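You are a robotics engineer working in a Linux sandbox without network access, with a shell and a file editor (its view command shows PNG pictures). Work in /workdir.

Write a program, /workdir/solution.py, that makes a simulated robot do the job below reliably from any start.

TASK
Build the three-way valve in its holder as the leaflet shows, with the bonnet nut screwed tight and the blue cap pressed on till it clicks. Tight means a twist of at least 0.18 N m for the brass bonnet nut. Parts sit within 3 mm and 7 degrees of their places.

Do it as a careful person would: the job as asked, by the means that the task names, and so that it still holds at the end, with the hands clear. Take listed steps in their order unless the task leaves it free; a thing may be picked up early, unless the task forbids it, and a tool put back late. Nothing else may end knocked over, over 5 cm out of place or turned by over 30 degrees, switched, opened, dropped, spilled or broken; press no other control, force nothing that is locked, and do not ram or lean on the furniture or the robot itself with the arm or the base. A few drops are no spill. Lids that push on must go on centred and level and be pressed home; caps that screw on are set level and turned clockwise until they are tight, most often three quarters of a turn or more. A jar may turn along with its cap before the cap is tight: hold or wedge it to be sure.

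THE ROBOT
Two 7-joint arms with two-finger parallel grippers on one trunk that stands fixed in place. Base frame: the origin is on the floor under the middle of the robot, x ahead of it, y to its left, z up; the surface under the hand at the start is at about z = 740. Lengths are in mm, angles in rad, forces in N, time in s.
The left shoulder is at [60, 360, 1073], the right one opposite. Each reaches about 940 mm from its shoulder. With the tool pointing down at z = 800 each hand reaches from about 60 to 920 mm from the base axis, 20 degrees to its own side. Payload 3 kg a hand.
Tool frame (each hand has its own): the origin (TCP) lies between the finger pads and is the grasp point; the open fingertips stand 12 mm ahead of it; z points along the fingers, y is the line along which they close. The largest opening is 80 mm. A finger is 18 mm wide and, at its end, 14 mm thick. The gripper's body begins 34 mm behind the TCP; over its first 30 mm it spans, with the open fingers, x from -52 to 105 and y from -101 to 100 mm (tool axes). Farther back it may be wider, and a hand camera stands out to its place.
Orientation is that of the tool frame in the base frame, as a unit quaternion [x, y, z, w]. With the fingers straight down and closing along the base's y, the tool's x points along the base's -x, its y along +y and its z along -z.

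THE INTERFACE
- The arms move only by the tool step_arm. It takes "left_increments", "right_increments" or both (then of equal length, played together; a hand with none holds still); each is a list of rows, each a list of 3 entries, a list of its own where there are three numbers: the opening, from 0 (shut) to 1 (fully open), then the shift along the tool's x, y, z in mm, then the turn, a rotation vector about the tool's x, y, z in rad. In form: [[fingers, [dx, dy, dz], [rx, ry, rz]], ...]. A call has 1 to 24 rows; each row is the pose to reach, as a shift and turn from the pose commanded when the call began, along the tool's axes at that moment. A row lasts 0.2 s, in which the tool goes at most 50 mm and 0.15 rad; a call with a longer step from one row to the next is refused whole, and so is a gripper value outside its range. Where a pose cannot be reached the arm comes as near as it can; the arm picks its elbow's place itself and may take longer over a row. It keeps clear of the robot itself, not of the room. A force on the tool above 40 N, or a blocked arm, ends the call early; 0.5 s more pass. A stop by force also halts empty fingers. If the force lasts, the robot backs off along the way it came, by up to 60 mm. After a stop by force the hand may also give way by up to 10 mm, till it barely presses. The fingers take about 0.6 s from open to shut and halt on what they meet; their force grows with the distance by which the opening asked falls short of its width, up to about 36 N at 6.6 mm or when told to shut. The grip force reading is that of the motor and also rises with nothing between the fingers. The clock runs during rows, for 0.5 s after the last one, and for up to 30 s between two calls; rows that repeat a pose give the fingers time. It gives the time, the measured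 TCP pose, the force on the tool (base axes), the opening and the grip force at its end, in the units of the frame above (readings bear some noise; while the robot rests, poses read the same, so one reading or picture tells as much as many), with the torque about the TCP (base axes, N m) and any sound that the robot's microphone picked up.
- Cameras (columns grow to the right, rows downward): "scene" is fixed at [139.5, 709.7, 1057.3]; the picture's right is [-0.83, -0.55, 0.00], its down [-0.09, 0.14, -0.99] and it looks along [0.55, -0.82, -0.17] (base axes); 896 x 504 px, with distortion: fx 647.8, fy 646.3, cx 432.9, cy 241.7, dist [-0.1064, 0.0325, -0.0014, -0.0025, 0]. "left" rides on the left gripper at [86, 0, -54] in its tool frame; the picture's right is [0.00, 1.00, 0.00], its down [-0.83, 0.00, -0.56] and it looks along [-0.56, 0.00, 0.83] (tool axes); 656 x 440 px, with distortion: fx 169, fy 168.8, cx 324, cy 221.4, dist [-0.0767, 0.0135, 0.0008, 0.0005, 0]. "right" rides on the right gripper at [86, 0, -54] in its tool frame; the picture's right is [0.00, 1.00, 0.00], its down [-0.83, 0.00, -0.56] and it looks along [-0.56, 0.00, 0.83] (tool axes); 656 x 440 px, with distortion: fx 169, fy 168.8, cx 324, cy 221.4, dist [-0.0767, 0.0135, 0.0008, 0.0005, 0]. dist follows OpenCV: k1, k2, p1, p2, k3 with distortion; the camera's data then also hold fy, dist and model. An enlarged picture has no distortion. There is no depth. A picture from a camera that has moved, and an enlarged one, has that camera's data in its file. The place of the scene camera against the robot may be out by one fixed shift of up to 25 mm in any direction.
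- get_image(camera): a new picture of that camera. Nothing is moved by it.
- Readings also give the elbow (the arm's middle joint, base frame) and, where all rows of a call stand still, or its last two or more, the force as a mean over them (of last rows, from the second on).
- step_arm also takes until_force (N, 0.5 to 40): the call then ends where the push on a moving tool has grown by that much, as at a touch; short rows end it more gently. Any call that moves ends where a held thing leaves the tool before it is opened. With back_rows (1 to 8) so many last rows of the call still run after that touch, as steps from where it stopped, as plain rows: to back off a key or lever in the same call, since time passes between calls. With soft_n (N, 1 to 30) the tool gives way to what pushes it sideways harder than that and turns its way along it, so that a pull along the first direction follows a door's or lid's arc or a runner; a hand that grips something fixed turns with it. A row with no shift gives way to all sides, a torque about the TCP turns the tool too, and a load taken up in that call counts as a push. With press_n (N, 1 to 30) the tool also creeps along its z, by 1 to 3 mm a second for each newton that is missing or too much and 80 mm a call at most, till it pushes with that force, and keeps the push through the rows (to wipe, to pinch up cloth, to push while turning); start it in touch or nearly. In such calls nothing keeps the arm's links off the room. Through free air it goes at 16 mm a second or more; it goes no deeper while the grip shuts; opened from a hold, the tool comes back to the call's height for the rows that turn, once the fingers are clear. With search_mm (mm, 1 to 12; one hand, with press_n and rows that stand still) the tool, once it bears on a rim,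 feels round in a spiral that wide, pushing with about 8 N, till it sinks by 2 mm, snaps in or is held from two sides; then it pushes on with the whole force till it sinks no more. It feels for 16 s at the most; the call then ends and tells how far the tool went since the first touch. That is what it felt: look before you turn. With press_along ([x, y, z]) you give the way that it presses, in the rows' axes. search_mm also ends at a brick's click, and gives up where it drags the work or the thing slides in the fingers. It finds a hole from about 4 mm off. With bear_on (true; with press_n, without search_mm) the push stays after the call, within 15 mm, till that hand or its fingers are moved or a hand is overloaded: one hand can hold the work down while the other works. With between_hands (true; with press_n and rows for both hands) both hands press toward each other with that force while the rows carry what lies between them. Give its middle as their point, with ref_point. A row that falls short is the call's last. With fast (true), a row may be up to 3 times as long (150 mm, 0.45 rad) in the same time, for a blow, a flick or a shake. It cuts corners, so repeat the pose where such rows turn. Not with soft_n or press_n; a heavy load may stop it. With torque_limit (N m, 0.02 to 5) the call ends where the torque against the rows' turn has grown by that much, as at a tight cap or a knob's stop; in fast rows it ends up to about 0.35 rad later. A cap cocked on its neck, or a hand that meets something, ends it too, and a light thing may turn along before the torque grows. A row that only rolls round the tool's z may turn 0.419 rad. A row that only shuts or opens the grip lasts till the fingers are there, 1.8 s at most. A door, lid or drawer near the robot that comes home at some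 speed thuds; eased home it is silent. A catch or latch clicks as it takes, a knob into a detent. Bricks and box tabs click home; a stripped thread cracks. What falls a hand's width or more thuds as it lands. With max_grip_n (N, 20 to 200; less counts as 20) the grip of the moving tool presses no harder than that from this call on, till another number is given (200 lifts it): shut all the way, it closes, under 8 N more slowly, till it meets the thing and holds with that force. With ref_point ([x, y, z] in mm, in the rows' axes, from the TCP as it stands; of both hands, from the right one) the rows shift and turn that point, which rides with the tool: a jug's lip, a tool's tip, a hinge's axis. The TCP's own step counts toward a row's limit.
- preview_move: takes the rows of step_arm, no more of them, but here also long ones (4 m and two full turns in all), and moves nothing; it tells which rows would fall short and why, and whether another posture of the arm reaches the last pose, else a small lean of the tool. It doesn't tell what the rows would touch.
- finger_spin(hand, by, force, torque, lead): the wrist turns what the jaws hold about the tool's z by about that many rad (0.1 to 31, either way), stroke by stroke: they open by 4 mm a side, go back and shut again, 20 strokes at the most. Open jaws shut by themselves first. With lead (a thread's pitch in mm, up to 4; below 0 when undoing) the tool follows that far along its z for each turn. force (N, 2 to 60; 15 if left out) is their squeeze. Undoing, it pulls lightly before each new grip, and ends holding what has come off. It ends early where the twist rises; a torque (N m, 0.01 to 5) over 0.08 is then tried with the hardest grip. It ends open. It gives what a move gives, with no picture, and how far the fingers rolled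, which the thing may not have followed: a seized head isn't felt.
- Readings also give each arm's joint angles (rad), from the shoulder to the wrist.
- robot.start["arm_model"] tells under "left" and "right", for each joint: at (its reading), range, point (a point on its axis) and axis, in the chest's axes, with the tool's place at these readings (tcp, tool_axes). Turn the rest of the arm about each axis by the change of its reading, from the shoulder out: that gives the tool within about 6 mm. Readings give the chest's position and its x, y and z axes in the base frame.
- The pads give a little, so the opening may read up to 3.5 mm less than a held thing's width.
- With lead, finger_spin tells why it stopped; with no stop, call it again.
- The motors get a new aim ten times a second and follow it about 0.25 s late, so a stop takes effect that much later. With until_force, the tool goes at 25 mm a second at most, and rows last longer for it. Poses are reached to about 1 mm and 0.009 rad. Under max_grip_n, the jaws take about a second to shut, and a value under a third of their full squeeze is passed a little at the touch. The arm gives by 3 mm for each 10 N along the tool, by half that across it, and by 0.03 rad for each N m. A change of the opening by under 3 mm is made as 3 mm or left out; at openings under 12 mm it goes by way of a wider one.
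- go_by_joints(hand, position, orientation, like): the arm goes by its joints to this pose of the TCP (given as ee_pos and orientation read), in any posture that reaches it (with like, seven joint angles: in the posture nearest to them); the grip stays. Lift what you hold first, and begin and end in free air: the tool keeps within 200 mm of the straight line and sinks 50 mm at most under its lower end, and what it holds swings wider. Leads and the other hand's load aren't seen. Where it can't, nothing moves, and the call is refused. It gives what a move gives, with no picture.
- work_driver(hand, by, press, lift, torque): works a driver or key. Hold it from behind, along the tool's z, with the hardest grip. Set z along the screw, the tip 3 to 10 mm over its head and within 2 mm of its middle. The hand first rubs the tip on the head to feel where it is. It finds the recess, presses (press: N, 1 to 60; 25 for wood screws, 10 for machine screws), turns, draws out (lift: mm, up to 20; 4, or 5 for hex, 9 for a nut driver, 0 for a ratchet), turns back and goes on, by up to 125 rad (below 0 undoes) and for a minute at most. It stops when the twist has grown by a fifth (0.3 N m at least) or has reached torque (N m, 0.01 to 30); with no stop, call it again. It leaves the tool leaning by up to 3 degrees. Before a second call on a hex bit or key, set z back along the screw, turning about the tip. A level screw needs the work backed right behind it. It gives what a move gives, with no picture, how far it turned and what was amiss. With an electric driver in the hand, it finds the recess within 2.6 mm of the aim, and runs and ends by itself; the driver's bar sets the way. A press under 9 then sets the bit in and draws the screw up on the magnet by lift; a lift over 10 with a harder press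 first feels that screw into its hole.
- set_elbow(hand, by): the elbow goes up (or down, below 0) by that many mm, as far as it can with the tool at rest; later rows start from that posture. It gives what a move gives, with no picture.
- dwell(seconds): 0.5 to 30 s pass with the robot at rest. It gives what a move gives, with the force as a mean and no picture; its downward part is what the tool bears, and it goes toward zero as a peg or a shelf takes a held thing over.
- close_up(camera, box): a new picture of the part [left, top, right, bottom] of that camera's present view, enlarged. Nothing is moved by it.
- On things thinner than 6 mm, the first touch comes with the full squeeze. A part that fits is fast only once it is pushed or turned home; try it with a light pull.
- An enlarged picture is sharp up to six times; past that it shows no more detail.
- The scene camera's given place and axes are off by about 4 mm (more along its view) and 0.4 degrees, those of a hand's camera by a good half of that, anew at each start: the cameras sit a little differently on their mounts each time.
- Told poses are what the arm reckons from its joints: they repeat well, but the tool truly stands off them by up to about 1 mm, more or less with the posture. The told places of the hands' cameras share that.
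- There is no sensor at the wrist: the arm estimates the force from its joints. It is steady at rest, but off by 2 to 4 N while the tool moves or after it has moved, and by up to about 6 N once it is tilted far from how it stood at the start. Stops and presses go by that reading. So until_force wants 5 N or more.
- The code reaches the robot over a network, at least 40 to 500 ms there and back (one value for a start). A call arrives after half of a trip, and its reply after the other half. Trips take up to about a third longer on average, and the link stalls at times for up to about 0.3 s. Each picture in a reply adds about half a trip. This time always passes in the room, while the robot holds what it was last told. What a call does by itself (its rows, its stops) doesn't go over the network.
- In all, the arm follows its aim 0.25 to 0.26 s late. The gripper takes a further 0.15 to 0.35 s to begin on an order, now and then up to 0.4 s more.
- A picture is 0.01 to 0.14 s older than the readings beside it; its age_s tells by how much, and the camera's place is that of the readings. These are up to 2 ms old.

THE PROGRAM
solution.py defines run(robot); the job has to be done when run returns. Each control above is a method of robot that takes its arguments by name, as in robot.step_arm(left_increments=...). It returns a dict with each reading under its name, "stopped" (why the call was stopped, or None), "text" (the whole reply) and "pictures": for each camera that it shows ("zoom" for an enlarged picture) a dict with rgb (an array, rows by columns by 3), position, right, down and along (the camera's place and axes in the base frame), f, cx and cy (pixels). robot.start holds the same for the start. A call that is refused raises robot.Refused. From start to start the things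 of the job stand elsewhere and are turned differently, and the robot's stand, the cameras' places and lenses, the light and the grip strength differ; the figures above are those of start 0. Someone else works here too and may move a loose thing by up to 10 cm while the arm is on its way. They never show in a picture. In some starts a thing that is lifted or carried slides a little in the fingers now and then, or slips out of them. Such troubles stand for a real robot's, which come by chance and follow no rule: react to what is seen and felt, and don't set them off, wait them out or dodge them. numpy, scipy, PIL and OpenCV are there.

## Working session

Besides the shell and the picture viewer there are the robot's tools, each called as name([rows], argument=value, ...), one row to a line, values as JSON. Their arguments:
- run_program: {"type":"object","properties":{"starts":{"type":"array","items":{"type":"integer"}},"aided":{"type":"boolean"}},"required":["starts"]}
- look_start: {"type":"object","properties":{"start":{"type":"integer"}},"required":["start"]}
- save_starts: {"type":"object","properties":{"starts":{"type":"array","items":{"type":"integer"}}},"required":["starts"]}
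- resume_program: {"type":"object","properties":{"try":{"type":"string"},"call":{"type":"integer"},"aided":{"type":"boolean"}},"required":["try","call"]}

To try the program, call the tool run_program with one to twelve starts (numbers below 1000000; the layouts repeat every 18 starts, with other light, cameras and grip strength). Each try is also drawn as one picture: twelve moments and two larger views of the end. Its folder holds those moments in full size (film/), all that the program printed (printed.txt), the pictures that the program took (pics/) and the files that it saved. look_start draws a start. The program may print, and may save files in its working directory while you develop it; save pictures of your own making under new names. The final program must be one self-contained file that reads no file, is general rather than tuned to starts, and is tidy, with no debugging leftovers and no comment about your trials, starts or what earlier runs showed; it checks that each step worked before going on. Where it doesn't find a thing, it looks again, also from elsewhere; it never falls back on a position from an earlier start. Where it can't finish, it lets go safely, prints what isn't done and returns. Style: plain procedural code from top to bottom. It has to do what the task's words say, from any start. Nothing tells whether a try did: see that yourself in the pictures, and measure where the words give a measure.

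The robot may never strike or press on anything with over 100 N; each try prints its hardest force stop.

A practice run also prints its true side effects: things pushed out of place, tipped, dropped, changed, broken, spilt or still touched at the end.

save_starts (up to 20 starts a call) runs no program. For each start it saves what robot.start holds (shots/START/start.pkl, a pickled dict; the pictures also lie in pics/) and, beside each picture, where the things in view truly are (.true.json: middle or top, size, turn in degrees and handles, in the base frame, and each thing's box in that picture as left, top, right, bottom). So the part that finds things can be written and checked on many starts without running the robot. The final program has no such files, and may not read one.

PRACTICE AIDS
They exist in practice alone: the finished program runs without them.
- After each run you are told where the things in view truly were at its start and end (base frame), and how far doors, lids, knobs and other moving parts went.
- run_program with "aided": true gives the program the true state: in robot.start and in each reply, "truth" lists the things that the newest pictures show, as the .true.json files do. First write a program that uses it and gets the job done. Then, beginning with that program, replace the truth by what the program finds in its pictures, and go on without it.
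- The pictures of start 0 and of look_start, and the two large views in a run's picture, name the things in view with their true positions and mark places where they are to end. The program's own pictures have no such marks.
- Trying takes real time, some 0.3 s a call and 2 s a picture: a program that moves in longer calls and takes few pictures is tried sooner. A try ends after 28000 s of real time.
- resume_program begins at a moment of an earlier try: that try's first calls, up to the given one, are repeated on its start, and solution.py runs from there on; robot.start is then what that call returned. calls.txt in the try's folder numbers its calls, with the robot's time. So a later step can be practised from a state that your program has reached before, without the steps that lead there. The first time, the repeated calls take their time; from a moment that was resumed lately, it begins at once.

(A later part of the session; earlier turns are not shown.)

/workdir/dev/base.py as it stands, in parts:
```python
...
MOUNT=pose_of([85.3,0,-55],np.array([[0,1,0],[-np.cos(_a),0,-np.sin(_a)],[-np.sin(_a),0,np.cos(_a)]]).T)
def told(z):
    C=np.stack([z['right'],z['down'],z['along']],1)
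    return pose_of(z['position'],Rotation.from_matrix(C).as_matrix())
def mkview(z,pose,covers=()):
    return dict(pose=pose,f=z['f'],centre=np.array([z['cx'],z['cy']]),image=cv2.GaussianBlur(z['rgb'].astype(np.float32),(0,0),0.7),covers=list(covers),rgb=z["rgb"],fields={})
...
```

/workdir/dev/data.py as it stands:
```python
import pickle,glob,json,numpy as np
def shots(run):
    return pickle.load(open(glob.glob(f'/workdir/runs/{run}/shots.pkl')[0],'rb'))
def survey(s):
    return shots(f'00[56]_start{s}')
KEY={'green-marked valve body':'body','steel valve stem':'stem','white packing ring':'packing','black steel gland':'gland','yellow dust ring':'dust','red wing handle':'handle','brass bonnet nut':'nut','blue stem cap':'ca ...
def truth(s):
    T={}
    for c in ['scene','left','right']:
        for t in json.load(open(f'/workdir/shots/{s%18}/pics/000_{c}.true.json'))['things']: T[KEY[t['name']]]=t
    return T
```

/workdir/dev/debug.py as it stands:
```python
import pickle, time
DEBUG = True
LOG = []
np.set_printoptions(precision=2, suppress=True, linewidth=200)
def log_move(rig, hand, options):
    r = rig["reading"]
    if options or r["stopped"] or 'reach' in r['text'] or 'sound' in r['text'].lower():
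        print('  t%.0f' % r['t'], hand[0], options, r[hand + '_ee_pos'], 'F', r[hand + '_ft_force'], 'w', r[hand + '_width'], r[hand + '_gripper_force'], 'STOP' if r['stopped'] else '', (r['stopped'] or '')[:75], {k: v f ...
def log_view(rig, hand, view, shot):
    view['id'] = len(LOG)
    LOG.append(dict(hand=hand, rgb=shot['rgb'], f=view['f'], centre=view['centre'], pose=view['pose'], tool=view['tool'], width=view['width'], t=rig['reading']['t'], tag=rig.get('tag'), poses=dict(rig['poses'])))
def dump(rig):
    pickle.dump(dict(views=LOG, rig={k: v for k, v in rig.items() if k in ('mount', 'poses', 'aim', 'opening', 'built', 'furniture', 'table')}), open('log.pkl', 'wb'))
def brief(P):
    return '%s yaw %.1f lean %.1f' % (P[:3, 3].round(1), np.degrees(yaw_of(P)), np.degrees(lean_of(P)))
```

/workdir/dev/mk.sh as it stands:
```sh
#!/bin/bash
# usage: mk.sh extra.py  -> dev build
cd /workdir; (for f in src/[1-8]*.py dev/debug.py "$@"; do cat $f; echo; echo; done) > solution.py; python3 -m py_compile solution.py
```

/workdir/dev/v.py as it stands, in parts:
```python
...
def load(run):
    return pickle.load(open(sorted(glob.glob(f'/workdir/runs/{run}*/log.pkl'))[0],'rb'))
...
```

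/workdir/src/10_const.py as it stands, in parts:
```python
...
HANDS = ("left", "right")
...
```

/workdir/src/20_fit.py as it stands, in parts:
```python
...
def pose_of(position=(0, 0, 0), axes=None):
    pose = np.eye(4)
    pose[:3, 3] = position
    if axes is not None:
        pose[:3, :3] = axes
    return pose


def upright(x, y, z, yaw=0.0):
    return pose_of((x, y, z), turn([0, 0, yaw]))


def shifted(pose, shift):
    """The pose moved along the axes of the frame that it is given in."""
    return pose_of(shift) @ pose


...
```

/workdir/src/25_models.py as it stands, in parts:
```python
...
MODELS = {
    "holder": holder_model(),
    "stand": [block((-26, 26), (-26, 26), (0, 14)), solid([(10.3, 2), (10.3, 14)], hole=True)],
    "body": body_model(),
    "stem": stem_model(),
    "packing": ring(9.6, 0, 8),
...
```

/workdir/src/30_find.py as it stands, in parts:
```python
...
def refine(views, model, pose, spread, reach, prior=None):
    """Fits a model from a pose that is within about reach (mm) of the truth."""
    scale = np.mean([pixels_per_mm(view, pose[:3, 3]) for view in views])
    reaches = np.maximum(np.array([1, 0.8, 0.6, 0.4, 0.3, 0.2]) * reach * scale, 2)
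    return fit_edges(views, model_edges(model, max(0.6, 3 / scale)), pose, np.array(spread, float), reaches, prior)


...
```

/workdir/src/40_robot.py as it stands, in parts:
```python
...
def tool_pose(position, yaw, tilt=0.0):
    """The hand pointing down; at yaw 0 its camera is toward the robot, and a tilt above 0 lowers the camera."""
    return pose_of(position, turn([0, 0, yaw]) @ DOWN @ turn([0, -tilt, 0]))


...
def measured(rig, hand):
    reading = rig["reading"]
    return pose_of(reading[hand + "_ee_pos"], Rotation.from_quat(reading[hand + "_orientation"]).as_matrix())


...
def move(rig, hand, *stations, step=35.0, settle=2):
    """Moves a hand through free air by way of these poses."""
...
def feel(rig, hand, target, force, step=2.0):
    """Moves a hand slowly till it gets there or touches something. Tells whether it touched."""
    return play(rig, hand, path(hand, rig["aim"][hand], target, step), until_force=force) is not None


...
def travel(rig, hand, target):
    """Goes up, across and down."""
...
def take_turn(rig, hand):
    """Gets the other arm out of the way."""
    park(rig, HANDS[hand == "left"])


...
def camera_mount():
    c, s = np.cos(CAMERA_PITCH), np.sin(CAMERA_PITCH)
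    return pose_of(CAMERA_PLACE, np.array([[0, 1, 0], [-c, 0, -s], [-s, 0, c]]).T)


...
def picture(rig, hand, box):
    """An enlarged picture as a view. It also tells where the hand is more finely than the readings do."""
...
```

View /tmp/a.png

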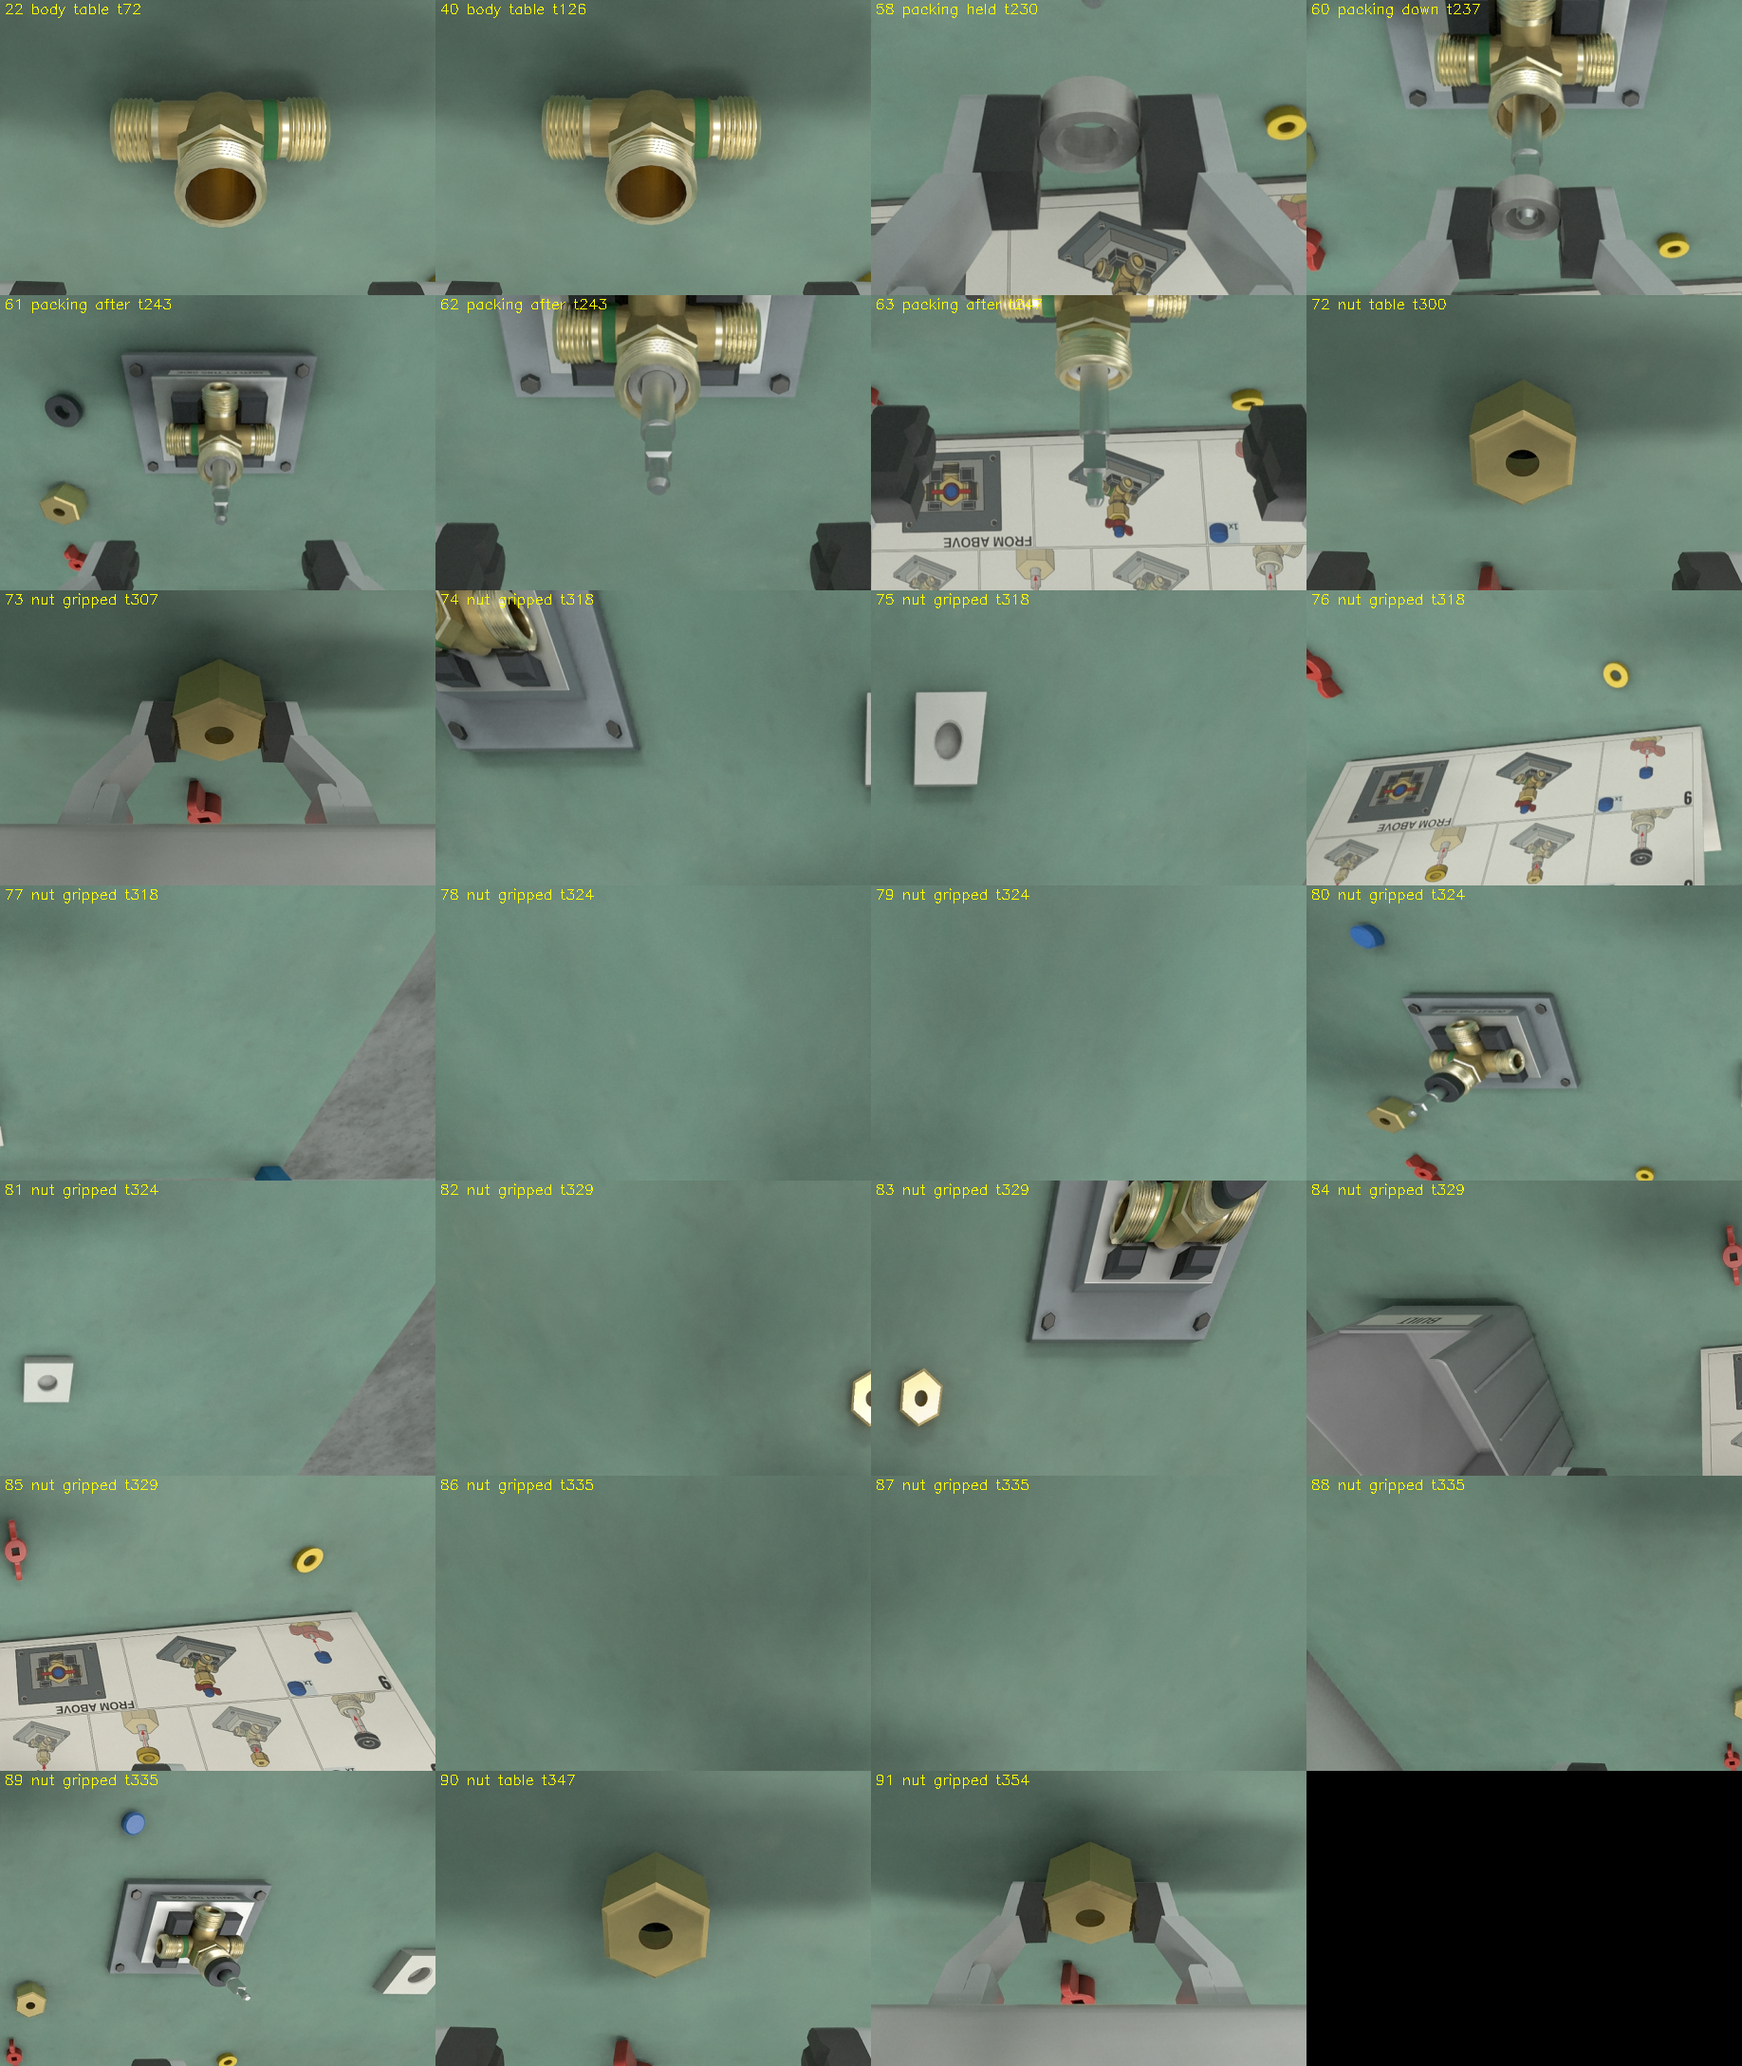

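```bash
cd /workdir/dev; python3 -c "
from base import *
for s in range(0,18,3):
    d=pickle.load(open(f'/workdir/shots/{s}/start.pkl','rb'))
    for h in HANDS:
        E=pose_of(d[h+'_ee_pos'],Rotation.from_quat(d[h+'_orientation']).as_matrix());M=np.linalg.inv(E)@told(d['pictures'][h]);print(s,h,M[:3,3],np.degrees(Rotation.from_matrix(M[:3,:3]@MOUNT[:3,:3].T).as_rotvec()),d['pictures'][h]['f'])
for h,z,r,t in shots('007_start0')[::2]:
    E=pose_of(r[h+'_ee_pos'],Rotation.from_quat(r[h+'_orientation']).as_matrix());M=np.linalg.inv(E)@told(z);print(h,t[:2],M[:3,3],np.degrees(Rotation.from_matrix(M[:3,:3]@MOUNT[:3,:3].T).as_rotvec()))
"
```

```text
0 left [ 85.1  -0.4 -54.9] [ 0.024 -0.074 -0.046] 169.0
0 right [ 85.3   0.7 -54.8] [-0.006 -0.057 -0.081] 169.0
3 left [ 85.1   0.  -55.3] [0.05  0.005 0.04 ] 169.0
3 right [ 86.1   0.9 -55.1] [0.022 0.05  0.   ] 169.0
6 left [ 86.1   0.2 -54.9] [ 0.091 -0.028 -0.022] 169.0
6 right [ 85.902  -0.828 -55.2  ] [ 0.095 -0.082  0.003] 169.0
9 left [ 85.51  -0.46 -55.43] [0.039 0.1   0.069] 169.0
9 right [ 84.4   0.2 -55.3] [0.039 0.104 0.068] 169.0
12 left [ 85.7   0.3 -55. ] [-0.044  0.05   0.059] 169.0
12 right [ 86.41   -0.2   -54.827] [-0.013  0.016 -0.008] 169.0
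15 left [ 85.301   0.429 -55.4  ] [-0.057 -0.082 -0.   ] 169.0
15 right [ 86.5   0.9 -55. ] [-0.047 -0.068  0.029] 169.0
right ('finger', 0.1) [ 85.3   0.5 -54.6] [-0.009 -0.069 -0.062]
right ('finger', 1.0) [ 85.3   0.5 -54.6] [-0.009 -0.069 -0.062]
right ('settle', 1) [ 85.1   0.3 -54.7] [-0.001 -0.069 -0.057]
right ('settle', 3) [ 85.1   0.4 -54.7] [-0.001 -0.069 -0.057]
right ('small', [0.2, 0, 0]) [ 85.1   0.4 -54.7] [-0.001 -0.074 -0.057]
right ('small', [0.5, 0, 0]) [ 85.1   0.4 -55. ] [ 0.005 -0.072 -0.046]
right ('small', [-0.5, 0, 0]) [ 85.3   0.5 -55.1] [ 0.005 -0.069 -0.046]
right ('small', [0, 0.3, 0]) [ 84.7   0.6 -55. ] [-0.007 -0.074 -0.04 ]
right ('small', [0, -0.3, 0]) [ 84.8   0.6 -55. ] [-0.007 -0.074 -0.04 ]
right ('small', [0, 0, 0.3]) [ 85.2   0.8 -54.8] [ 0.006 -0.077 -0.051]
right ('small', [0, 0, -0.3]) [ 85.2   0.9 -54.8] [ 0.008 -0.077 -0.046]
right ('small', [0, 0, -10]) [ 85.1   0.8 -54.9] [-0.001 -0.074 -0.054]
right ('holder', -80) [ 86.4     0.598 -54.794] [-0.11  -0.077 -0.036]
right ('holder', 0) [ 85.094   0.369 -55.073] [-0.051 -0.004 -0.1  ]
right ('holder', 80) [ 85.014  -0.384 -55.02 ] [-0.012  0.009  0.005]
right ('holder', 170) [ 86.01   -0.59  -54.858] [-0.03   0.123 -0.035]
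right ('nut', -50) [ 85.613   0.804 -54.983] [-0.008 -0.026 -0.072]
right ('gland', -50) [ 85.77    1.003 -55.1  ] [-0.04  -0.012  0.048]
right ('cap', -50) [ 85.415   0.575 -54.954] [-0.106 -0.082 -0.084]
right ('handle', -60) [ 85.673   0.345 -55.183] [-0.045 -0.009 -0.076]
left ('finger', 1.0) [ 85.1  -0.4 -54.8] [ 0.03  -0.074 -0.075]
left ('settle', 0) [ 86.009  -0.12  -54.029] [ 0.074 -0.114  0.049]
left ('settle', 2) [ 85.2  -0.3 -55. ] [ 0.036 -0.082 -0.09 ]
left ('holder', 80) [ 85.599  -0.303 -55.21 ] [ 0.017  0.16  -0.05 ]
left ('holder', 0) [ 85.574  -0.157 -54.814] [ 0.033 -0.039  0.007]
left ('holder', -80) [ 85.361   0.355 -55.021] [-0.05   0.001 -0.023]
left ('holder', -170) [ 85.781   0.216 -54.7  ] [-0.066  0.027 -0.013]
left ('body', 0) [ 85.099  -0.35  -55.101] [ 0.096 -0.003 -0.043]
left ('body', -180) [ 86.009   0.186 -54.929] [-0.044  0.107 -0.043]
left ('stem', 0) [ 85.4    -0.39  -55.001] [ 0.053 -0.061  0.006]
left ('packing', 0) [ 85.29   -0.1   -55.171] [ 0.046 -0.009 -0.058]
left ('dust', 0) [ 85.315  -0.208 -55.031] [ 0.021 -0.078 -0.109]
```

```bash
cd /workdir/dev; cat > k1.py <<'EOF'
from base import *
S=shots('007_start0');C=pickle.load(open('cal.pkl','rb'))[0]
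H=upright(650,-80,740,-np.pi/2)
for h,z,r,t in S:
    if t[0] not in('small','holder') :continue
    E=pose_of(r[h+'_ee_pos'],Rotation.from_quat(r[h+'_orientation']).as_matrix())
    o=[]
    for P in (told(z),E@MOUNT):
        v=mkview(z,P@C[h]);Q,q=refine([v],MODELS['holder'],H,[9,9,.01,0.0001,0.0001,.05],3);o.append(Q[:3,3])
    v=mkview(z,told(z)@C[h]);Q,q=refine([v],MODELS['holder'],H,[9,9,9,0.0001,0.0001,.05],3)
    print(h,t,'cam',o[0][:2].round(2),'ee',o[1][:2].round(2),'free',Q[:3,3].round(2),round(q,2))
EOF
python3 k1.py
```

```text
right ('small', [0.2, 0, 0]) cam [650.3  -79.57] ee [649.97 -79.95] free [650.51 -79.59 739.19] 0.88
right ('small', [0.2, 0, 0]) cam [650.31 -79.49] ee [649.97 -79.97] free [650.52 -79.52 739.19] 0.87
right ('small', [0.2, 0, 0]) cam [650.5  -79.43] ee [650.14 -80.21] free [650.63 -79.45 739.46] 0.88
right ('small', [0.5, 0, 0]) cam [650.54 -79.47] ee [650.14 -79.92] free [650.78 -79.5  739.1 ] 0.89
right ('small', [-0.5, 0, 0]) cam [650.44 -79.45] ee [650.23 -79.99] free [650.67 -79.48 739.2 ] 0.89
right ('small', [-0.5, 0, 0]) cam [650.44 -79.47] ee [650.22 -80.01] free [650.66 -79.5  739.23] 0.89
right ('small', [0, 0.3, 0]) cam [650.44 -79.47] ee [650.25 -80.01] free [650.67 -79.51 739.21] 0.89
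right ('small', [0, 0.3, 0]) cam [650.75 -79.37] ee [649.96 -80.03] free [650.96 -79.4  739.22] 0.88
right ('small', [0, -0.3, 0]) cam [650.71 -79.37] ee [650.   -80.03] free [650.92 -79.41 739.21] 0.88
right ('small', [0, -0.3, 0]) cam [650.73 -79.39] ee [650.02 -80.05] free [650.95 -79.41 739.22] 0.89
right ('small', [0, 0, 0.3]) cam [650.74 -79.37] ee [650.06 -80.03] free [650.94 -79.39 739.22] 0.9
right ('small', [0, 0, 0.3]) cam [650.5 -79.3] ee [650.24 -80.15] free [650.74 -79.34 739.14] 0.89
right ('small', [0, 0, -0.3]) cam [650.47 -79.27] ee [650.21 -80.22] free [650.7  -79.32 739.07] 0.88
right ('small', [0, 0, -0.3]) cam [650.47 -79.25] ee [650.2  -80.19] free [650.7  -79.29 739.08] 0.89
right ('small', [0, 0, 10]) cam [650.46 -79.41] ee [650.22 -80.1 ] free [650.69 -79.42 739.17] 0.89
right ('small', [0, 0, -10]) cam [650.47 -79.34] ee [650.1  -80.21] free [650.69 -79.37 739.16] 0.88
right ('holder', -80, 110) cam [650.7 -78.9] ee [650.  -79.8] free [650.68 -79.19 738.81] 0.87
right ('holder', -80, 60) cam [650.67 -79.08] ee [650.   -80.18] free [650.64 -79.27 739.3 ] 0.87
right ('holder', 0, 110) cam [650.34 -79.47] ee [650.18 -80.32] free [650.52 -79.49 739.11] 0.89
right ('holder', 0, 60) cam [650.71 -79.56] ee [650.47 -80.14] free [650.83 -79.61 739.5 ] 0.91
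right ('holder', 80, 110) cam [650.97 -79.77] ee [650.2 -80.1] free [650.9  -79.32 738.7 ] 0.86
right ('holder', 80, 60) cam [650.81 -79.52] ee [650.4  -79.72] free [650.79 -79.32 739.26] 0.87
right ('holder', 170, 110) cam [651.32 -79.39] ee [649.85 -79.91] free [650.96 -79.29 738.95] 0.92
right ('holder', 170, 60) cam [651.11 -79.57] ee [649.94 -79.87] free [650.61 -79.45 738.92] 0.91
left ('holder', 80, 110) cam [650.75 -80.59] ee [650.61 -79.74] free [650.71 -80.16 738.79] 0.87
left ('holder', 80, 60) cam [650.59 -80.22] ee [650.45 -79.45] free [650.61 -80.05 739.32] 0.85
left ('holder', 0, 110) cam [650.31 -80.46] ee [650.48 -80.21] free [650.55 -80.56 738.76] 0.89
left ('holder', 0, 60) cam [650.44 -80.37] ee [650.66 -80.07] free [650.58 -80.44 739.35] 0.87
left ('holder', -80, 110) cam [650.43 -80.01] ee [649.92 -80.16] free [650.36 -80.23 739.04] 0.86
left ('holder', -80, 60) cam [650.46 -80.08] ee [649.86 -80.38] free [650.43 -80.2  739.57] 0.85
left ('holder', -170, 110) cam [650.54 -79.9 ] ee [649.8 -79.6] free [650.1  -79.94 738.75] 0.92
left ('holder', -170, 60) cam [650.59 -80.12] ee [649.77 -79.91] free [650.2  -80.11 739.19] 0.9
```

```bash
cd /workdir; cat > dev/e2.py <<'EOF'
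def run(robot):
    rig = {"robot": robot, "reading": robot.start, "mount": {h: camera_mount() for h in HANDS}, "poses": {}, "heights": {},
           "opening": {h: 80.0 for h in HANDS}}
    rig["aim"] = {h: measured(rig, h) for h in HANDS}
    def err(h, tag):
        aim = rig['aim'][h]
        v = picture(rig, h, [300, 200, 330, 220]); rig['aim'][h] = aim
        E = measured(rig, h)
        print(h[0], '%-8s' % tag, 'ee', (E - aim)[:3, 3].round(1), 'cam', (v['tool'] - aim)[:3, 3].round(1), 'rot', np.degrees(Rotation.from_matrix(v['tool'][:3, :3] @ aim[:3, :3].T).as_rotvec()).round(2), rig['reading'][h + '_ft_force'])
    for h, frm in [('left', [654, 60]), ('left', [400, 200]), ('right', [640, -190])]:
        take_turn(rig, h)
        travel(rig, h, tool_pose(frm + [830], .5))
        err(h, 'from')
        G = tool_pose([550, -30, 905], 0)
        travel(rig, h, G); err(h, 'hover')
        rig['reading'] = robot.dwell(seconds=1); err(h, 'dwell')
        rig['reading'] = robot.dwell(seconds=3); err(h, 'dwell')
        move(rig, h, shifted(G, [0, 0, -15]), step=5); err(h, 'down15')
        feel(rig, h, shifted(G, [0, 0, -25]), 6); err(h, 'feel10')
        feel(rig, h, shifted(G, [1, 1, -30]), 6); err(h, 'feel5+1')
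        feel(rig, h, shifted(G, [0, 0, -50]), 6); err(h, 'feel20')
        rig['reading'] = robot.dwell(seconds=1); err(h, 'dwell')
EOF
dev/mk.sh dev/e2.py
```

```text
(no output)
```

run_program(starts=[8])

```text
start 8: the program ran to its end; ended at 105 s after 56 calls; force stops 0; side effects: none; picture: runs/010_start8/film.png
truly, at the start (base frame, mm): green-marked valve body middle [701.0, -42.0, 765.0], turned 106.0 degrees; steel valve stem middle [396.0, 21.0, 778.0], turned 78.0 degrees; white packing ring middle [654.0, 60.0, 744.0], turned -171.0 degrees; black steel gland middle [541.0, -156.0, 746.0], turned 150.0 degrees; yellow dust ring middle [752.0, 93.0, 744.0], turned -85.0 degrees; red wing handle middle [742.0, -205.0, 748.0], turned 8.0 degrees; brass bonnet nut middle [640.0, -187.0, 751.0], turned 25.0 degrees; blue stem cap middle [445.0, -104.0, 746.0], turned -19.0 degrees; plug stand middle [600.0, 250.0, 747.0], turned -90.0 degrees
truly, at the end (base frame, mm): green-marked valve body middle [701.0, -42.0, 765.0], turned 106.0 degrees; steel valve stem middle [396.0, 21.0, 778.0], turned 78.0 degrees; white packing ring middle [654.0, 60.0, 744.0], turned -171.0 degrees; black steel gland middle [541.0, -156.0, 746.0], turned 150.0 degrees; yellow dust ring middle [752.0, 93.0, 744.0], turned -85.0 degrees; red wing handle middle [742.0, -205.0, 748.0], turned 8.0 degrees; brass bonnet nut middle [640.0, -187.0, 751.0], turned 25.0 degrees; blue stem cap middle [445.0, -104.0, 746.0], turned -19.0 degrees; plug stand middle [600.0, 250.0, 747.0], turned -90.0 degrees; leaflet middle [925.0, -25.0, 873.0], turned -84.0 degrees
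8  0.4  0.5] rot [-0.02 -0.29  0.14] [0.3, -0.6, 0.3]
  t30 l {'until_force': 6} [550.4, -30.2, 854.8] F [0.1, -1.3, 0.1] w 80.0 0.0   
l feel20   ee [ 0.4 -0.2 -0.2] cam [ 0.1  0.3 -0.1] rot [-0.03 -0.28  0.16] [0.1, -1.3, 0.1]
l dwell    ee [ 0.3 -0.1  0. ] cam [0.1 0.3 0. ] rot [-0.03 -0.28  0.16] [0.0, -1.2, 0.2]
l from     ee [-0.5 -0.3  0. ] cam [-0.8  0.1  0.4] rot [ 0.03 -0.07 -0.18] [0.3, -1.4, -1.6]
l hover    ee [ 0.1 -0.3  0.2] cam [-0.5  0.2  0.5] rot [-0.22 -0.11  0.02] [-1.6, -0.5, -0.1]
l dwell    ee [ 0.1 -0.2  0.2] cam [-0.5  0.2  0.5] rot [-0.22 -0.1   0.02] [-1.5, -0.4, -0.1]
l dwell    ee [ 0.1 -0.2  0.2] cam [-0.5  0.1  0.4] rot [-0.22 -0.1   0.02] [-1.6, -0.6, -0.1]
l down15   ee [ 0.1 -0.3  0.3] cam [-0.2  0.   0.4] rot [-0.21 -0.1   0.03] [0.3, -1.5, 0.1]
  t57 l {'until_force': 6} [550.3, -30.5, 880.2] F [-0.2, -1.5, 1.2] w 80.0 0.2   
l feel10   ee [ 0.3 -0.5  0.2] cam [ 0.1 -0.2  0.8] rot [-0.22 -0.11  0.02] [-0.2, -1.5, 1.2]
  t59 l {'until_force': 6} [550.9, -29.0, 874.9] F [0.5, -2.2, -0.1] w 80.0 0.1   
l feel5+1  ee [-0.1  0.  -0.1] cam [-0.4  0.2  0.1] rot [-0.22 -0.08  0.01] [0.5, -2.2, -0.1]
  t63 l {'until_force': 6} [550.1, -30.5, 854.8] F [-0.6, -1.2, 0.6] w 80.0 0.1   
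l feel20   ee [ 0.1 -0.5 -0.2] cam [-0.3 -0.1 -0.1] rot [-0.22 -0.09  0.03] [-0.6, -1.2, 0.6]
l dwell    ee [ 0.2 -0.5 -0.1] cam [-0.2 -0.1 -0.1] rot [-0.21 -0.09  0.03] [-0.5, -1.3, 0.4]
r from     ee [-0.4 -0.4 -0.3] cam [-1.6 -0.7 -0.5] rot [ 0.06  0.16 -0.2 ] [1.8, -1.7, -0.1]
r hover    ee [-0.6 -0.3  0. ] cam [-1.8 -0.4 -0.1] rot [-0.2   0.06  0.1 ] [1.6, -0.5, 1.4]
r dwell    ee [-0.6 -0.3  0.1] cam [-1.8 -0.4 -0.1] rot [-0.21  0.06  0.1 ] [1.5, -0.4, 1.4]
r dwell    ee [-0.6 -0.3  0.1] cam [-1.8 -0.4 -0.1] rot [-0.21  0.06  0.1 ] [1.5, -0.4, 1.4]
r down15   ee [-0.3 -0.1 -0.3] cam [-1.6 -0.1 -0.3] rot [-0.22  0.06  0.11] [0.3, 0.0, 1.0]
  t95 r {'until_force': 6} [550.0, -29.8, 879.5] F [-0.1, -1.5, 1.4] w 80.0 0.0   
r feel10   ee [ 0.   0.2 -0.5] cam [-1.  -0.1 -0.4] rot [-0.21  0.07  0.11] [-0.1, -1.5, 1.4]
  t97 r {'until_force': 6} [550.7, -29.1, 874.6] F [1.5, -0.3, 0.2] w 80.0 0.1   
r feel5+1  ee [-0.3 -0.1 -0.4] cam [-1.6 -0.2 -0.6] rot [-0.22  0.08  0.11] [1.5, -0.3, 0.2]
  t101 r {'until_force': 6} [549.9, -30.4, 855.1] F [1.3, 0.6, 0.2] w 80.0 0.0   
r feel20   ee [-0.1 -0.4  0.1] cam [-1.5 -0.2 -0.1] rot [-0.21  0.07  0.11] [1.3, 0.6, 0.2]
r dwell    ee [-0.1  0.   0. ] cam [-1.4 -0.3 -0.1] rot [-0.21  0.07  0.1 ] [1.3, 0.5, -0.2]
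```

```bash
cd /workdir; grep -v until runs/010_start8/printed.txt
```

```text
l from     ee [ 0.   0.2 -0.4] cam [-0.5  0.1 -0.2] rot [ 0.06 -0.07 -0.06] [-0.8, -1.3, 0.5]
l hover    ee [ 0.   0.2 -0.1] cam [-0.6  0.6  0. ] rot [-0.01 -0.29  0.17] [-0.5, 0.2, 0.1]
l dwell    ee [-0.1  0.3 -0.1] cam [-0.6  0.5  0.1] rot [-0.01 -0.29  0.16] [-0.5, 0.3, 0.0]
l dwell    ee [-0.1  0.3 -0.1] cam [-0.6  0.5  0.1] rot [-0.01 -0.29  0.16] [-0.5, 0.2, 0.0]
l down15   ee [ 0.2  0.1 -0.4] cam [-0.2  0.5  0.1] rot [-0.03 -0.29  0.14] [-0.5, -0.3, -0.2]
l feel10   ee [0.3 0.1 0.2] cam [-0.1  0.5  0.6] rot [-0.02 -0.3   0.15] [-1.1, -0.1, 0.2]
l feel5+1  ee [-0.2  0.2  0. ] cam [-0.8  0.4  0.5] rot [-0.02 -0.29  0.14] [0.3, -0.6, 0.3]
l feel20   ee [ 0.4 -0.2 -0.2] cam [ 0.1  0.3 -0.1] rot [-0.03 -0.28  0.16] [0.1, -1.3, 0.1]
l dwell    ee [ 0.3 -0.1  0. ] cam [0.1 0.3 0. ] rot [-0.03 -0.28  0.16] [0.0, -1.2, 0.2]
l from     ee [-0.5 -0.3  0. ] cam [-0.8  0.1  0.4] rot [ 0.03 -0.07 -0.18] [0.3, -1.4, -1.6]
l hover    ee [ 0.1 -0.3  0.2] cam [-0.5  0.2  0.5] rot [-0.22 -0.11  0.02] [-1.6, -0.5, -0.1]
l dwell    ee [ 0.1 -0.2  0.2] cam [-0.5  0.2  0.5] rot [-0.22 -0.1   0.02] [-1.5, -0.4, -0.1]
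l dwell    ee [ 0.1 -0.2  0.2] cam [-0.5  0.1  0.4] rot [-0.22 -0.1   0.02] [-1.6, -0.6, -0.1]
l down15   ee [ 0.1 -0.3  0.3] cam [-0.2  0.   0.4] rot [-0.21 -0.1   0.03] [0.3, -1.5, 0.1]
l feel10   ee [ 0.3 -0.5  0.2] cam [ 0.1 -0.2  0.8] rot [-0.22 -0.11  0.02] [-0.2, -1.5, 1.2]
l feel5+1  ee [-0.1  0.  -0.1] cam [-0.4  0.2  0.1] rot [-0.22 -0.08  0.01] [0.5, -2.2, -0.1]
l feel20   ee [ 0.1 -0.5 -0.2] cam [-0.3 -0.1 -0.1] rot [-0.22 -0.09  0.03] [-0.6, -1.2, 0.6]
l dwell    ee [ 0.2 -0.5 -0.1] cam [-0.2 -0.1 -0.1] rot [-0.21 -0.09  0.03] [-0.5, -1.3, 0.4]
r from     ee [-0.4 -0.4 -0.3] cam [-1.6 -0.7 -0.5] rot [ 0.06  0.16 -0.2 ] [1.8, -1.7, -0.1]
r hover    ee [-0.6 -0.3  0. ] cam [-1.8 -0.4 -0.1] rot [-0.2   0.06  0.1 ] [1.6, -0.5, 1.4]
r dwell    ee [-0.6 -0.3  0.1] cam [-1.8 -0.4 -0.1] rot [-0.21  0.06  0.1 ] [1.5, -0.4, 1.4]
r dwell    ee [-0.6 -0.3  0.1] cam [-1.8 -0.4 -0.1] rot [-0.21  0.06  0.1 ] [1.5, -0.4, 1.4]
r down15   ee [-0.3 -0.1 -0.3] cam [-1.6 -0.1 -0.3] rot [-0.22  0.06  0.11] [0.3, 0.0, 1.0]
r feel10   ee [ 0.   0.2 -0.5] cam [-1.  -0.1 -0.4] rot [-0.21  0.07  0.11] [-0.1, -1.5, 1.4]
r feel5+1  ee [-0.3 -0.1 -0.4] cam [-1.6 -0.2 -0.6] rot [-0.22  0.08  0.11] [1.5, -0.3, 0.2]
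r feel20   ee [-0.1 -0.4  0.1] cam [-1.5 -0.2 -0.1] rot [-0.21  0.07  0.11] [1.3, 0.6, 0.2]
r dwell    ee [-0.1  0.   0. ] cam [-1.4 -0.3 -0.1] rot [-0.21  0.07  0.1 ] [1.3, 0.5, -0.2]
```

```bash
cd /workdir; cat > dev/e3.py <<'EOF'
def run(robot):
    old = pickle.load(open('/workdir/runs/009_start8/log.pkl', 'rb'))['rig'] if False else None
    rig = {"robot": robot, "reading": robot.start, "mount": {h: camera_mount() for h in HANDS}, "poses": {}, "heights": {},
           "opening": {h: 70.0 for h in HANDS}}
    rig["aim"] = {h: measured(rig, h) for h in HANDS}
    h = 'right'
    rig['opening'][h] = 0
    G = tool_pose([550, -30.5, 868 + 12], 0)
    travel(rig, h, shifted(G, [0, 0, 10]))
    feel(rig, h, shifted(G, [0, 0, -5]), 5, 1.0)
    for f in (8, 12, 16, 20, 25, 30):
        feel(rig, h, shifted(G, [0, 0, -18]), f, 0.8)
        r = rig['reading']
        print([k for k in r if not k.startswith(('left', 'right', 'chest'))], [l for l in r['text'].split('\n') if not l.startswith(('left', 'right', 'chest'))], r.get('truth'))if f==30 or 'click' in r['text'] else 0
    travel(rig, h, shifted(G, [0, 0, 60]))
EOF
dev/mk.sh dev/e3.py
```

```text
(no output)
```

resume_program(try="009_start8", call=272, aided=true)

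```text
start 8: the program ran to its end; ended at 652 s after 9 calls; force stops 0; side effects: none; picture: runs/011_start8/film.png
truly, at the start (base frame, mm): green-marked valve body middle [701.0, -42.0, 765.0], turned 106.0 degrees; steel valve stem middle [396.0, 21.0, 778.0], turned 78.0 degrees; white packing ring middle [654.0, 60.0, 744.0], turned -171.0 degrees; black steel gland middle [541.0, -156.0, 746.0], turned 150.0 degrees; yellow dust ring middle [752.0, 93.0, 744.0], turned -85.0 degrees; red wing handle middle [742.0, -205.0, 748.0], turned 8.0 degrees; brass bonnet nut middle [640.0, -187.0, 751.0], turned 25.0 degrees; blue stem cap middle [445.0, -104.0, 746.0], turned -19.0 degrees; plug stand middle [600.0, 250.0, 747.0], turned -90.0 degrees
truly, at the end (base frame, mm): green-marked valve body middle [538.0, -31.0, 795.0], turned -91.0 degrees; steel valve stem middle [550.0, -31.0, 824.0], turned -92.0 degrees; white packing ring middle [550.0, -31.0, 814.0], turned -153.0 degrees; black steel gland middle [550.0, -31.0, 824.0], turned -134.0 degrees; yellow dust ring middle [549.0, -30.0, 838.0], turned -85.0 degrees; red wing handle middle [549.0, -31.0, 850.0], turned -93.0 degrees; brass bonnet nut middle [550.0, -31.0, 823.0], turned -95.0 degrees; blue stem cap middle [550.0, -31.0, 861.0], turned -50.0 degrees; plug stand middle [600.0, 250.0, 747.0], turned -90.0 degrees; leaflet middle [925.0, -25.0, 873.0], turned -84.0 degrees
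0.2, -29.5, 879.0] F [0.0, -2.5, -1.0] w 0.0 25.6 STOP stopped in row 10 (right hand): the force on the tool changed by as much as 
  t637 r {'until_force': 16} [550.2, -29.3, 879.0] F [0.9, -0.5, -0.4] w 0.0 25.8 STOP stopped in row 10 (right hand): the force on the tool changed by as much as 
  t641 r {'until_force': 20} [550.3, -28.2, 879.1] F [0.4, -0.5, 0.7] w 0.0 25.4 STOP stopped in row 13 (right hand): the force on the tool changed by as much as 
  t645 r {'until_force': 25} [551.3, -28.6, 878.8] F [2.1, -1.2, 4.0] w 0.0 25.1 STOP stopped in row 16 (right hand): the force on the tool changed by as much as 
  t650 r {'until_force': 30} [552.5, -29.2, 879.1] F [2.7, -1.6, 1.4] w 0.0 25.0 STOP stopped in row 20 (right hand): the force on the tool changed by as much as 
['stopped', 'text', 't', 'stopped in row 20 (right hand)', 'truth', 'pictures'] ['t: 650.0', "stopped in row 20 (right hand): the force on the tool changed by as much as was asked; the commanded pose now lies on the row's line, as far along as the tool got"] [{'name': 'green-marked valve body', 'centre': [538.0, -31.0, 795.0], 'size': [76.0, 52.0, 51.0], 'yaw': -91.0, 'tilt': 0, 'foot_top_z': [770.0, 821.0]}, {'name': 'steel valve stem', 'centre': [550.0, -31.0, 824.0], 'size': [19.0, 19.0, 76.0], 'yaw': -92.0, 'tilt': 0, 'foot_top_z': [786.0, 863.0]}, {'name': 'white packing ring', 'centre': [550.0, -31.0, 814.0], 'size': [19.0, 19.0, 8.0], 'yaw': -153.0, 'tilt': 0, 'foot_top_z': [810.0, 818.0]}, {'name': 'black steel gland', 'centre': [550.0, -31.0, 824.0], 'size': [26.0, 26.0, 12.0], 'yaw': -134.0, 'tilt': 0, 'foot_top_z': [818.0, 830.0]}, {'name': 'yellow dust ring', 'centre': [549.0, -30.0, 838.0], 'size': [24.0, 24.0, 8.0], 'yaw': -85.0, 'tilt': 0, 'foot_top_z': [834.0, 842.0]}, {'name': 'red wing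 handle', 'centre': [549.0, -31.0, 850.0], 'size': [57.0, 21.0, 16.0], 'yaw': -93.0, 'tilt': 0, 'foot_top_z': [842.0, 858.0]}, {'name': 'brass bonnet nut', 'centre': [550.0, -31.0, 823.0], 'size': [34.0, 39.0, 23.0], 'yaw': -95.0, 'tilt': 0, 'foot_top_z': [812.0, 834.0]}, {'name': 'blue stem cap', 'centre': [550.0, -31.0, 861.0], 'size': [18.0, 18.0, 12.0], 'yaw': -50.0, 'tilt': 0, 'foot_top_z': [855.0, 867.0]}, {'name': 'plug stand', 'centre': [600.0, 250.0, 747.0], 'size': [52.0, 52.0, 14.0], 'yaw': -90.0, 'tilt': 0, 'foot_top_z': [740.0, 754.0]}, {'name': 'leaflet', 'centre': [925.0, -25.0, 873.0], 'size': [420.0, 193.0, 265.0], 'yaw': -84.0, 'tilt': 0, 'foot_top_z': [740.0, 1005.0]}]
```

```bash
cd /workdir; cut -c1-170 runs/011_start8/printed.txt | head; grep -il "click\|sound" runs/009_start8/printed.txt runs/011_start8/printed.txt; ls runs/009_start8/pics | head -3; ls runs/011_start8/film
```

```text
  t629 r {'until_force': 5} [549.1, -29.4, 880.1] F [1.8, -0.9, 1.5] w 0.0 25.7 STOP stopped in row 14 (right hand): the force on the tool changed by as much as 
  t631 r {'until_force': 8} [549.6, -29.4, 880.1] F [0.9, -1.7, -0.5] w 0.0 25.1 STOP stopped in row 7 (right hand): the force on the tool changed by as much as  
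  t634 r {'until_force': 12} [550.2, -29.5, 879.0] F [0.0, -2.5, -1.0] w 0.0 25.6 STOP stopped in row 10 (right hand): the force on the tool changed by as much as 
  t637 r {'until_force': 16} [550.2, -29.3, 879.0] F [0.9, -0.5, -0.4] w 0.0 25.8 STOP stopped in row 10 (right hand): the force on the tool changed by as much as 
  t641 r {'until_force': 20} [550.3, -28.2, 879.1] F [0.4, -0.5, 0.7] w 0.0 25.4 STOP stopped in row 13 (right hand): the force on the tool changed by as much as 
  t645 r {'until_force': 25} [551.3, -28.6, 878.8] F [2.1, -1.2, 4.0] w 0.0 25.1 STOP stopped in row 16 (right hand): the force on the tool changed by as much as 
  t650 r {'until_force': 30} [552.5, -29.2, 879.1] F [2.7, -1.6, 1.4] w 0.0 25.0 STOP stopped in row 20 (right hand): the force on the tool changed by as much as 
['stopped', 'text', 't', 'stopped in row 20 (right hand)', 'truth', 'pictures'] ['t: 650.0', "stopped in row 20 (right hand): the force on the tool changed by as much as 
000_left.json
000_left.png
000_right.json
00_0s.png
01_25s.png
02_67s.png
03_86s.png
04_108s.png
05_148s.png
06_186s.png
07_237s.png
08_300s.png
09_354s.png
10_528s.png
11_652s.png
```

View /workdir/runs/011_start8/film.png

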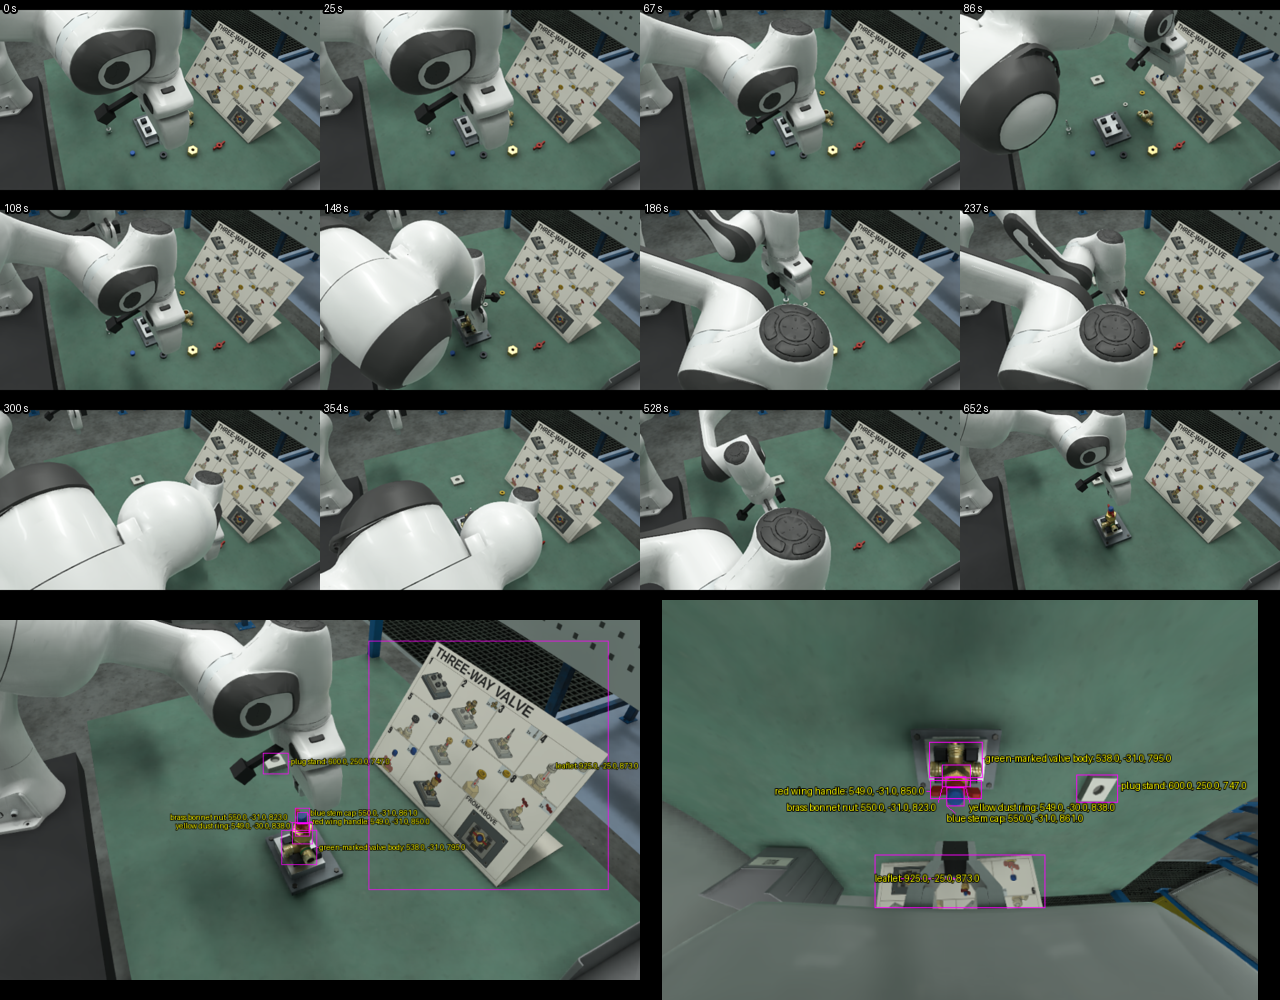

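```bash
cd /workdir; python3 - <<'EOF'
s=open('dev/debug.py').read()
a=s.index('def log_move');b=s.index('def log_view')
s=s[:a]+'''def extra(r):
    return [l[:90] for l in r['text'].split('\\n') if not l.startswith(('left_', 'right_', 'chest', 't:', 'left joints', 'right joints'))]
def log_move(rig, hand, options):
    r = rig["reading"]
    if extra(r) or 'press_n' in options or options.get('until_force', 8) != 8:
        print('  t%.0f' % r['t'], hand[0], options or '', r[hand + '_ee_pos'], 'F', r[hand + '_ft_force'], 'w', r[hand + '_width'], [l.replace('the force on the tool changed by as much as was asked', 'touch').split(';')[0] for l in extra(r)])
'''+s[b:]
open('dev/debug.py','w').write(s)
s=open('dev/e3.py').read()
s=s.replace("(8, 12, 16, 20, 25, 30)","(9, 12, 16, 25)")
s=s[:s.index("        print([k")]+"        print([k for k in r if not k.startswith(('left', 'right', 'chest'))])\n"
open('dev/e3.py','w').write(s)
EOF
dev/mk.sh dev/e3.py
```

```text
(no output)
```

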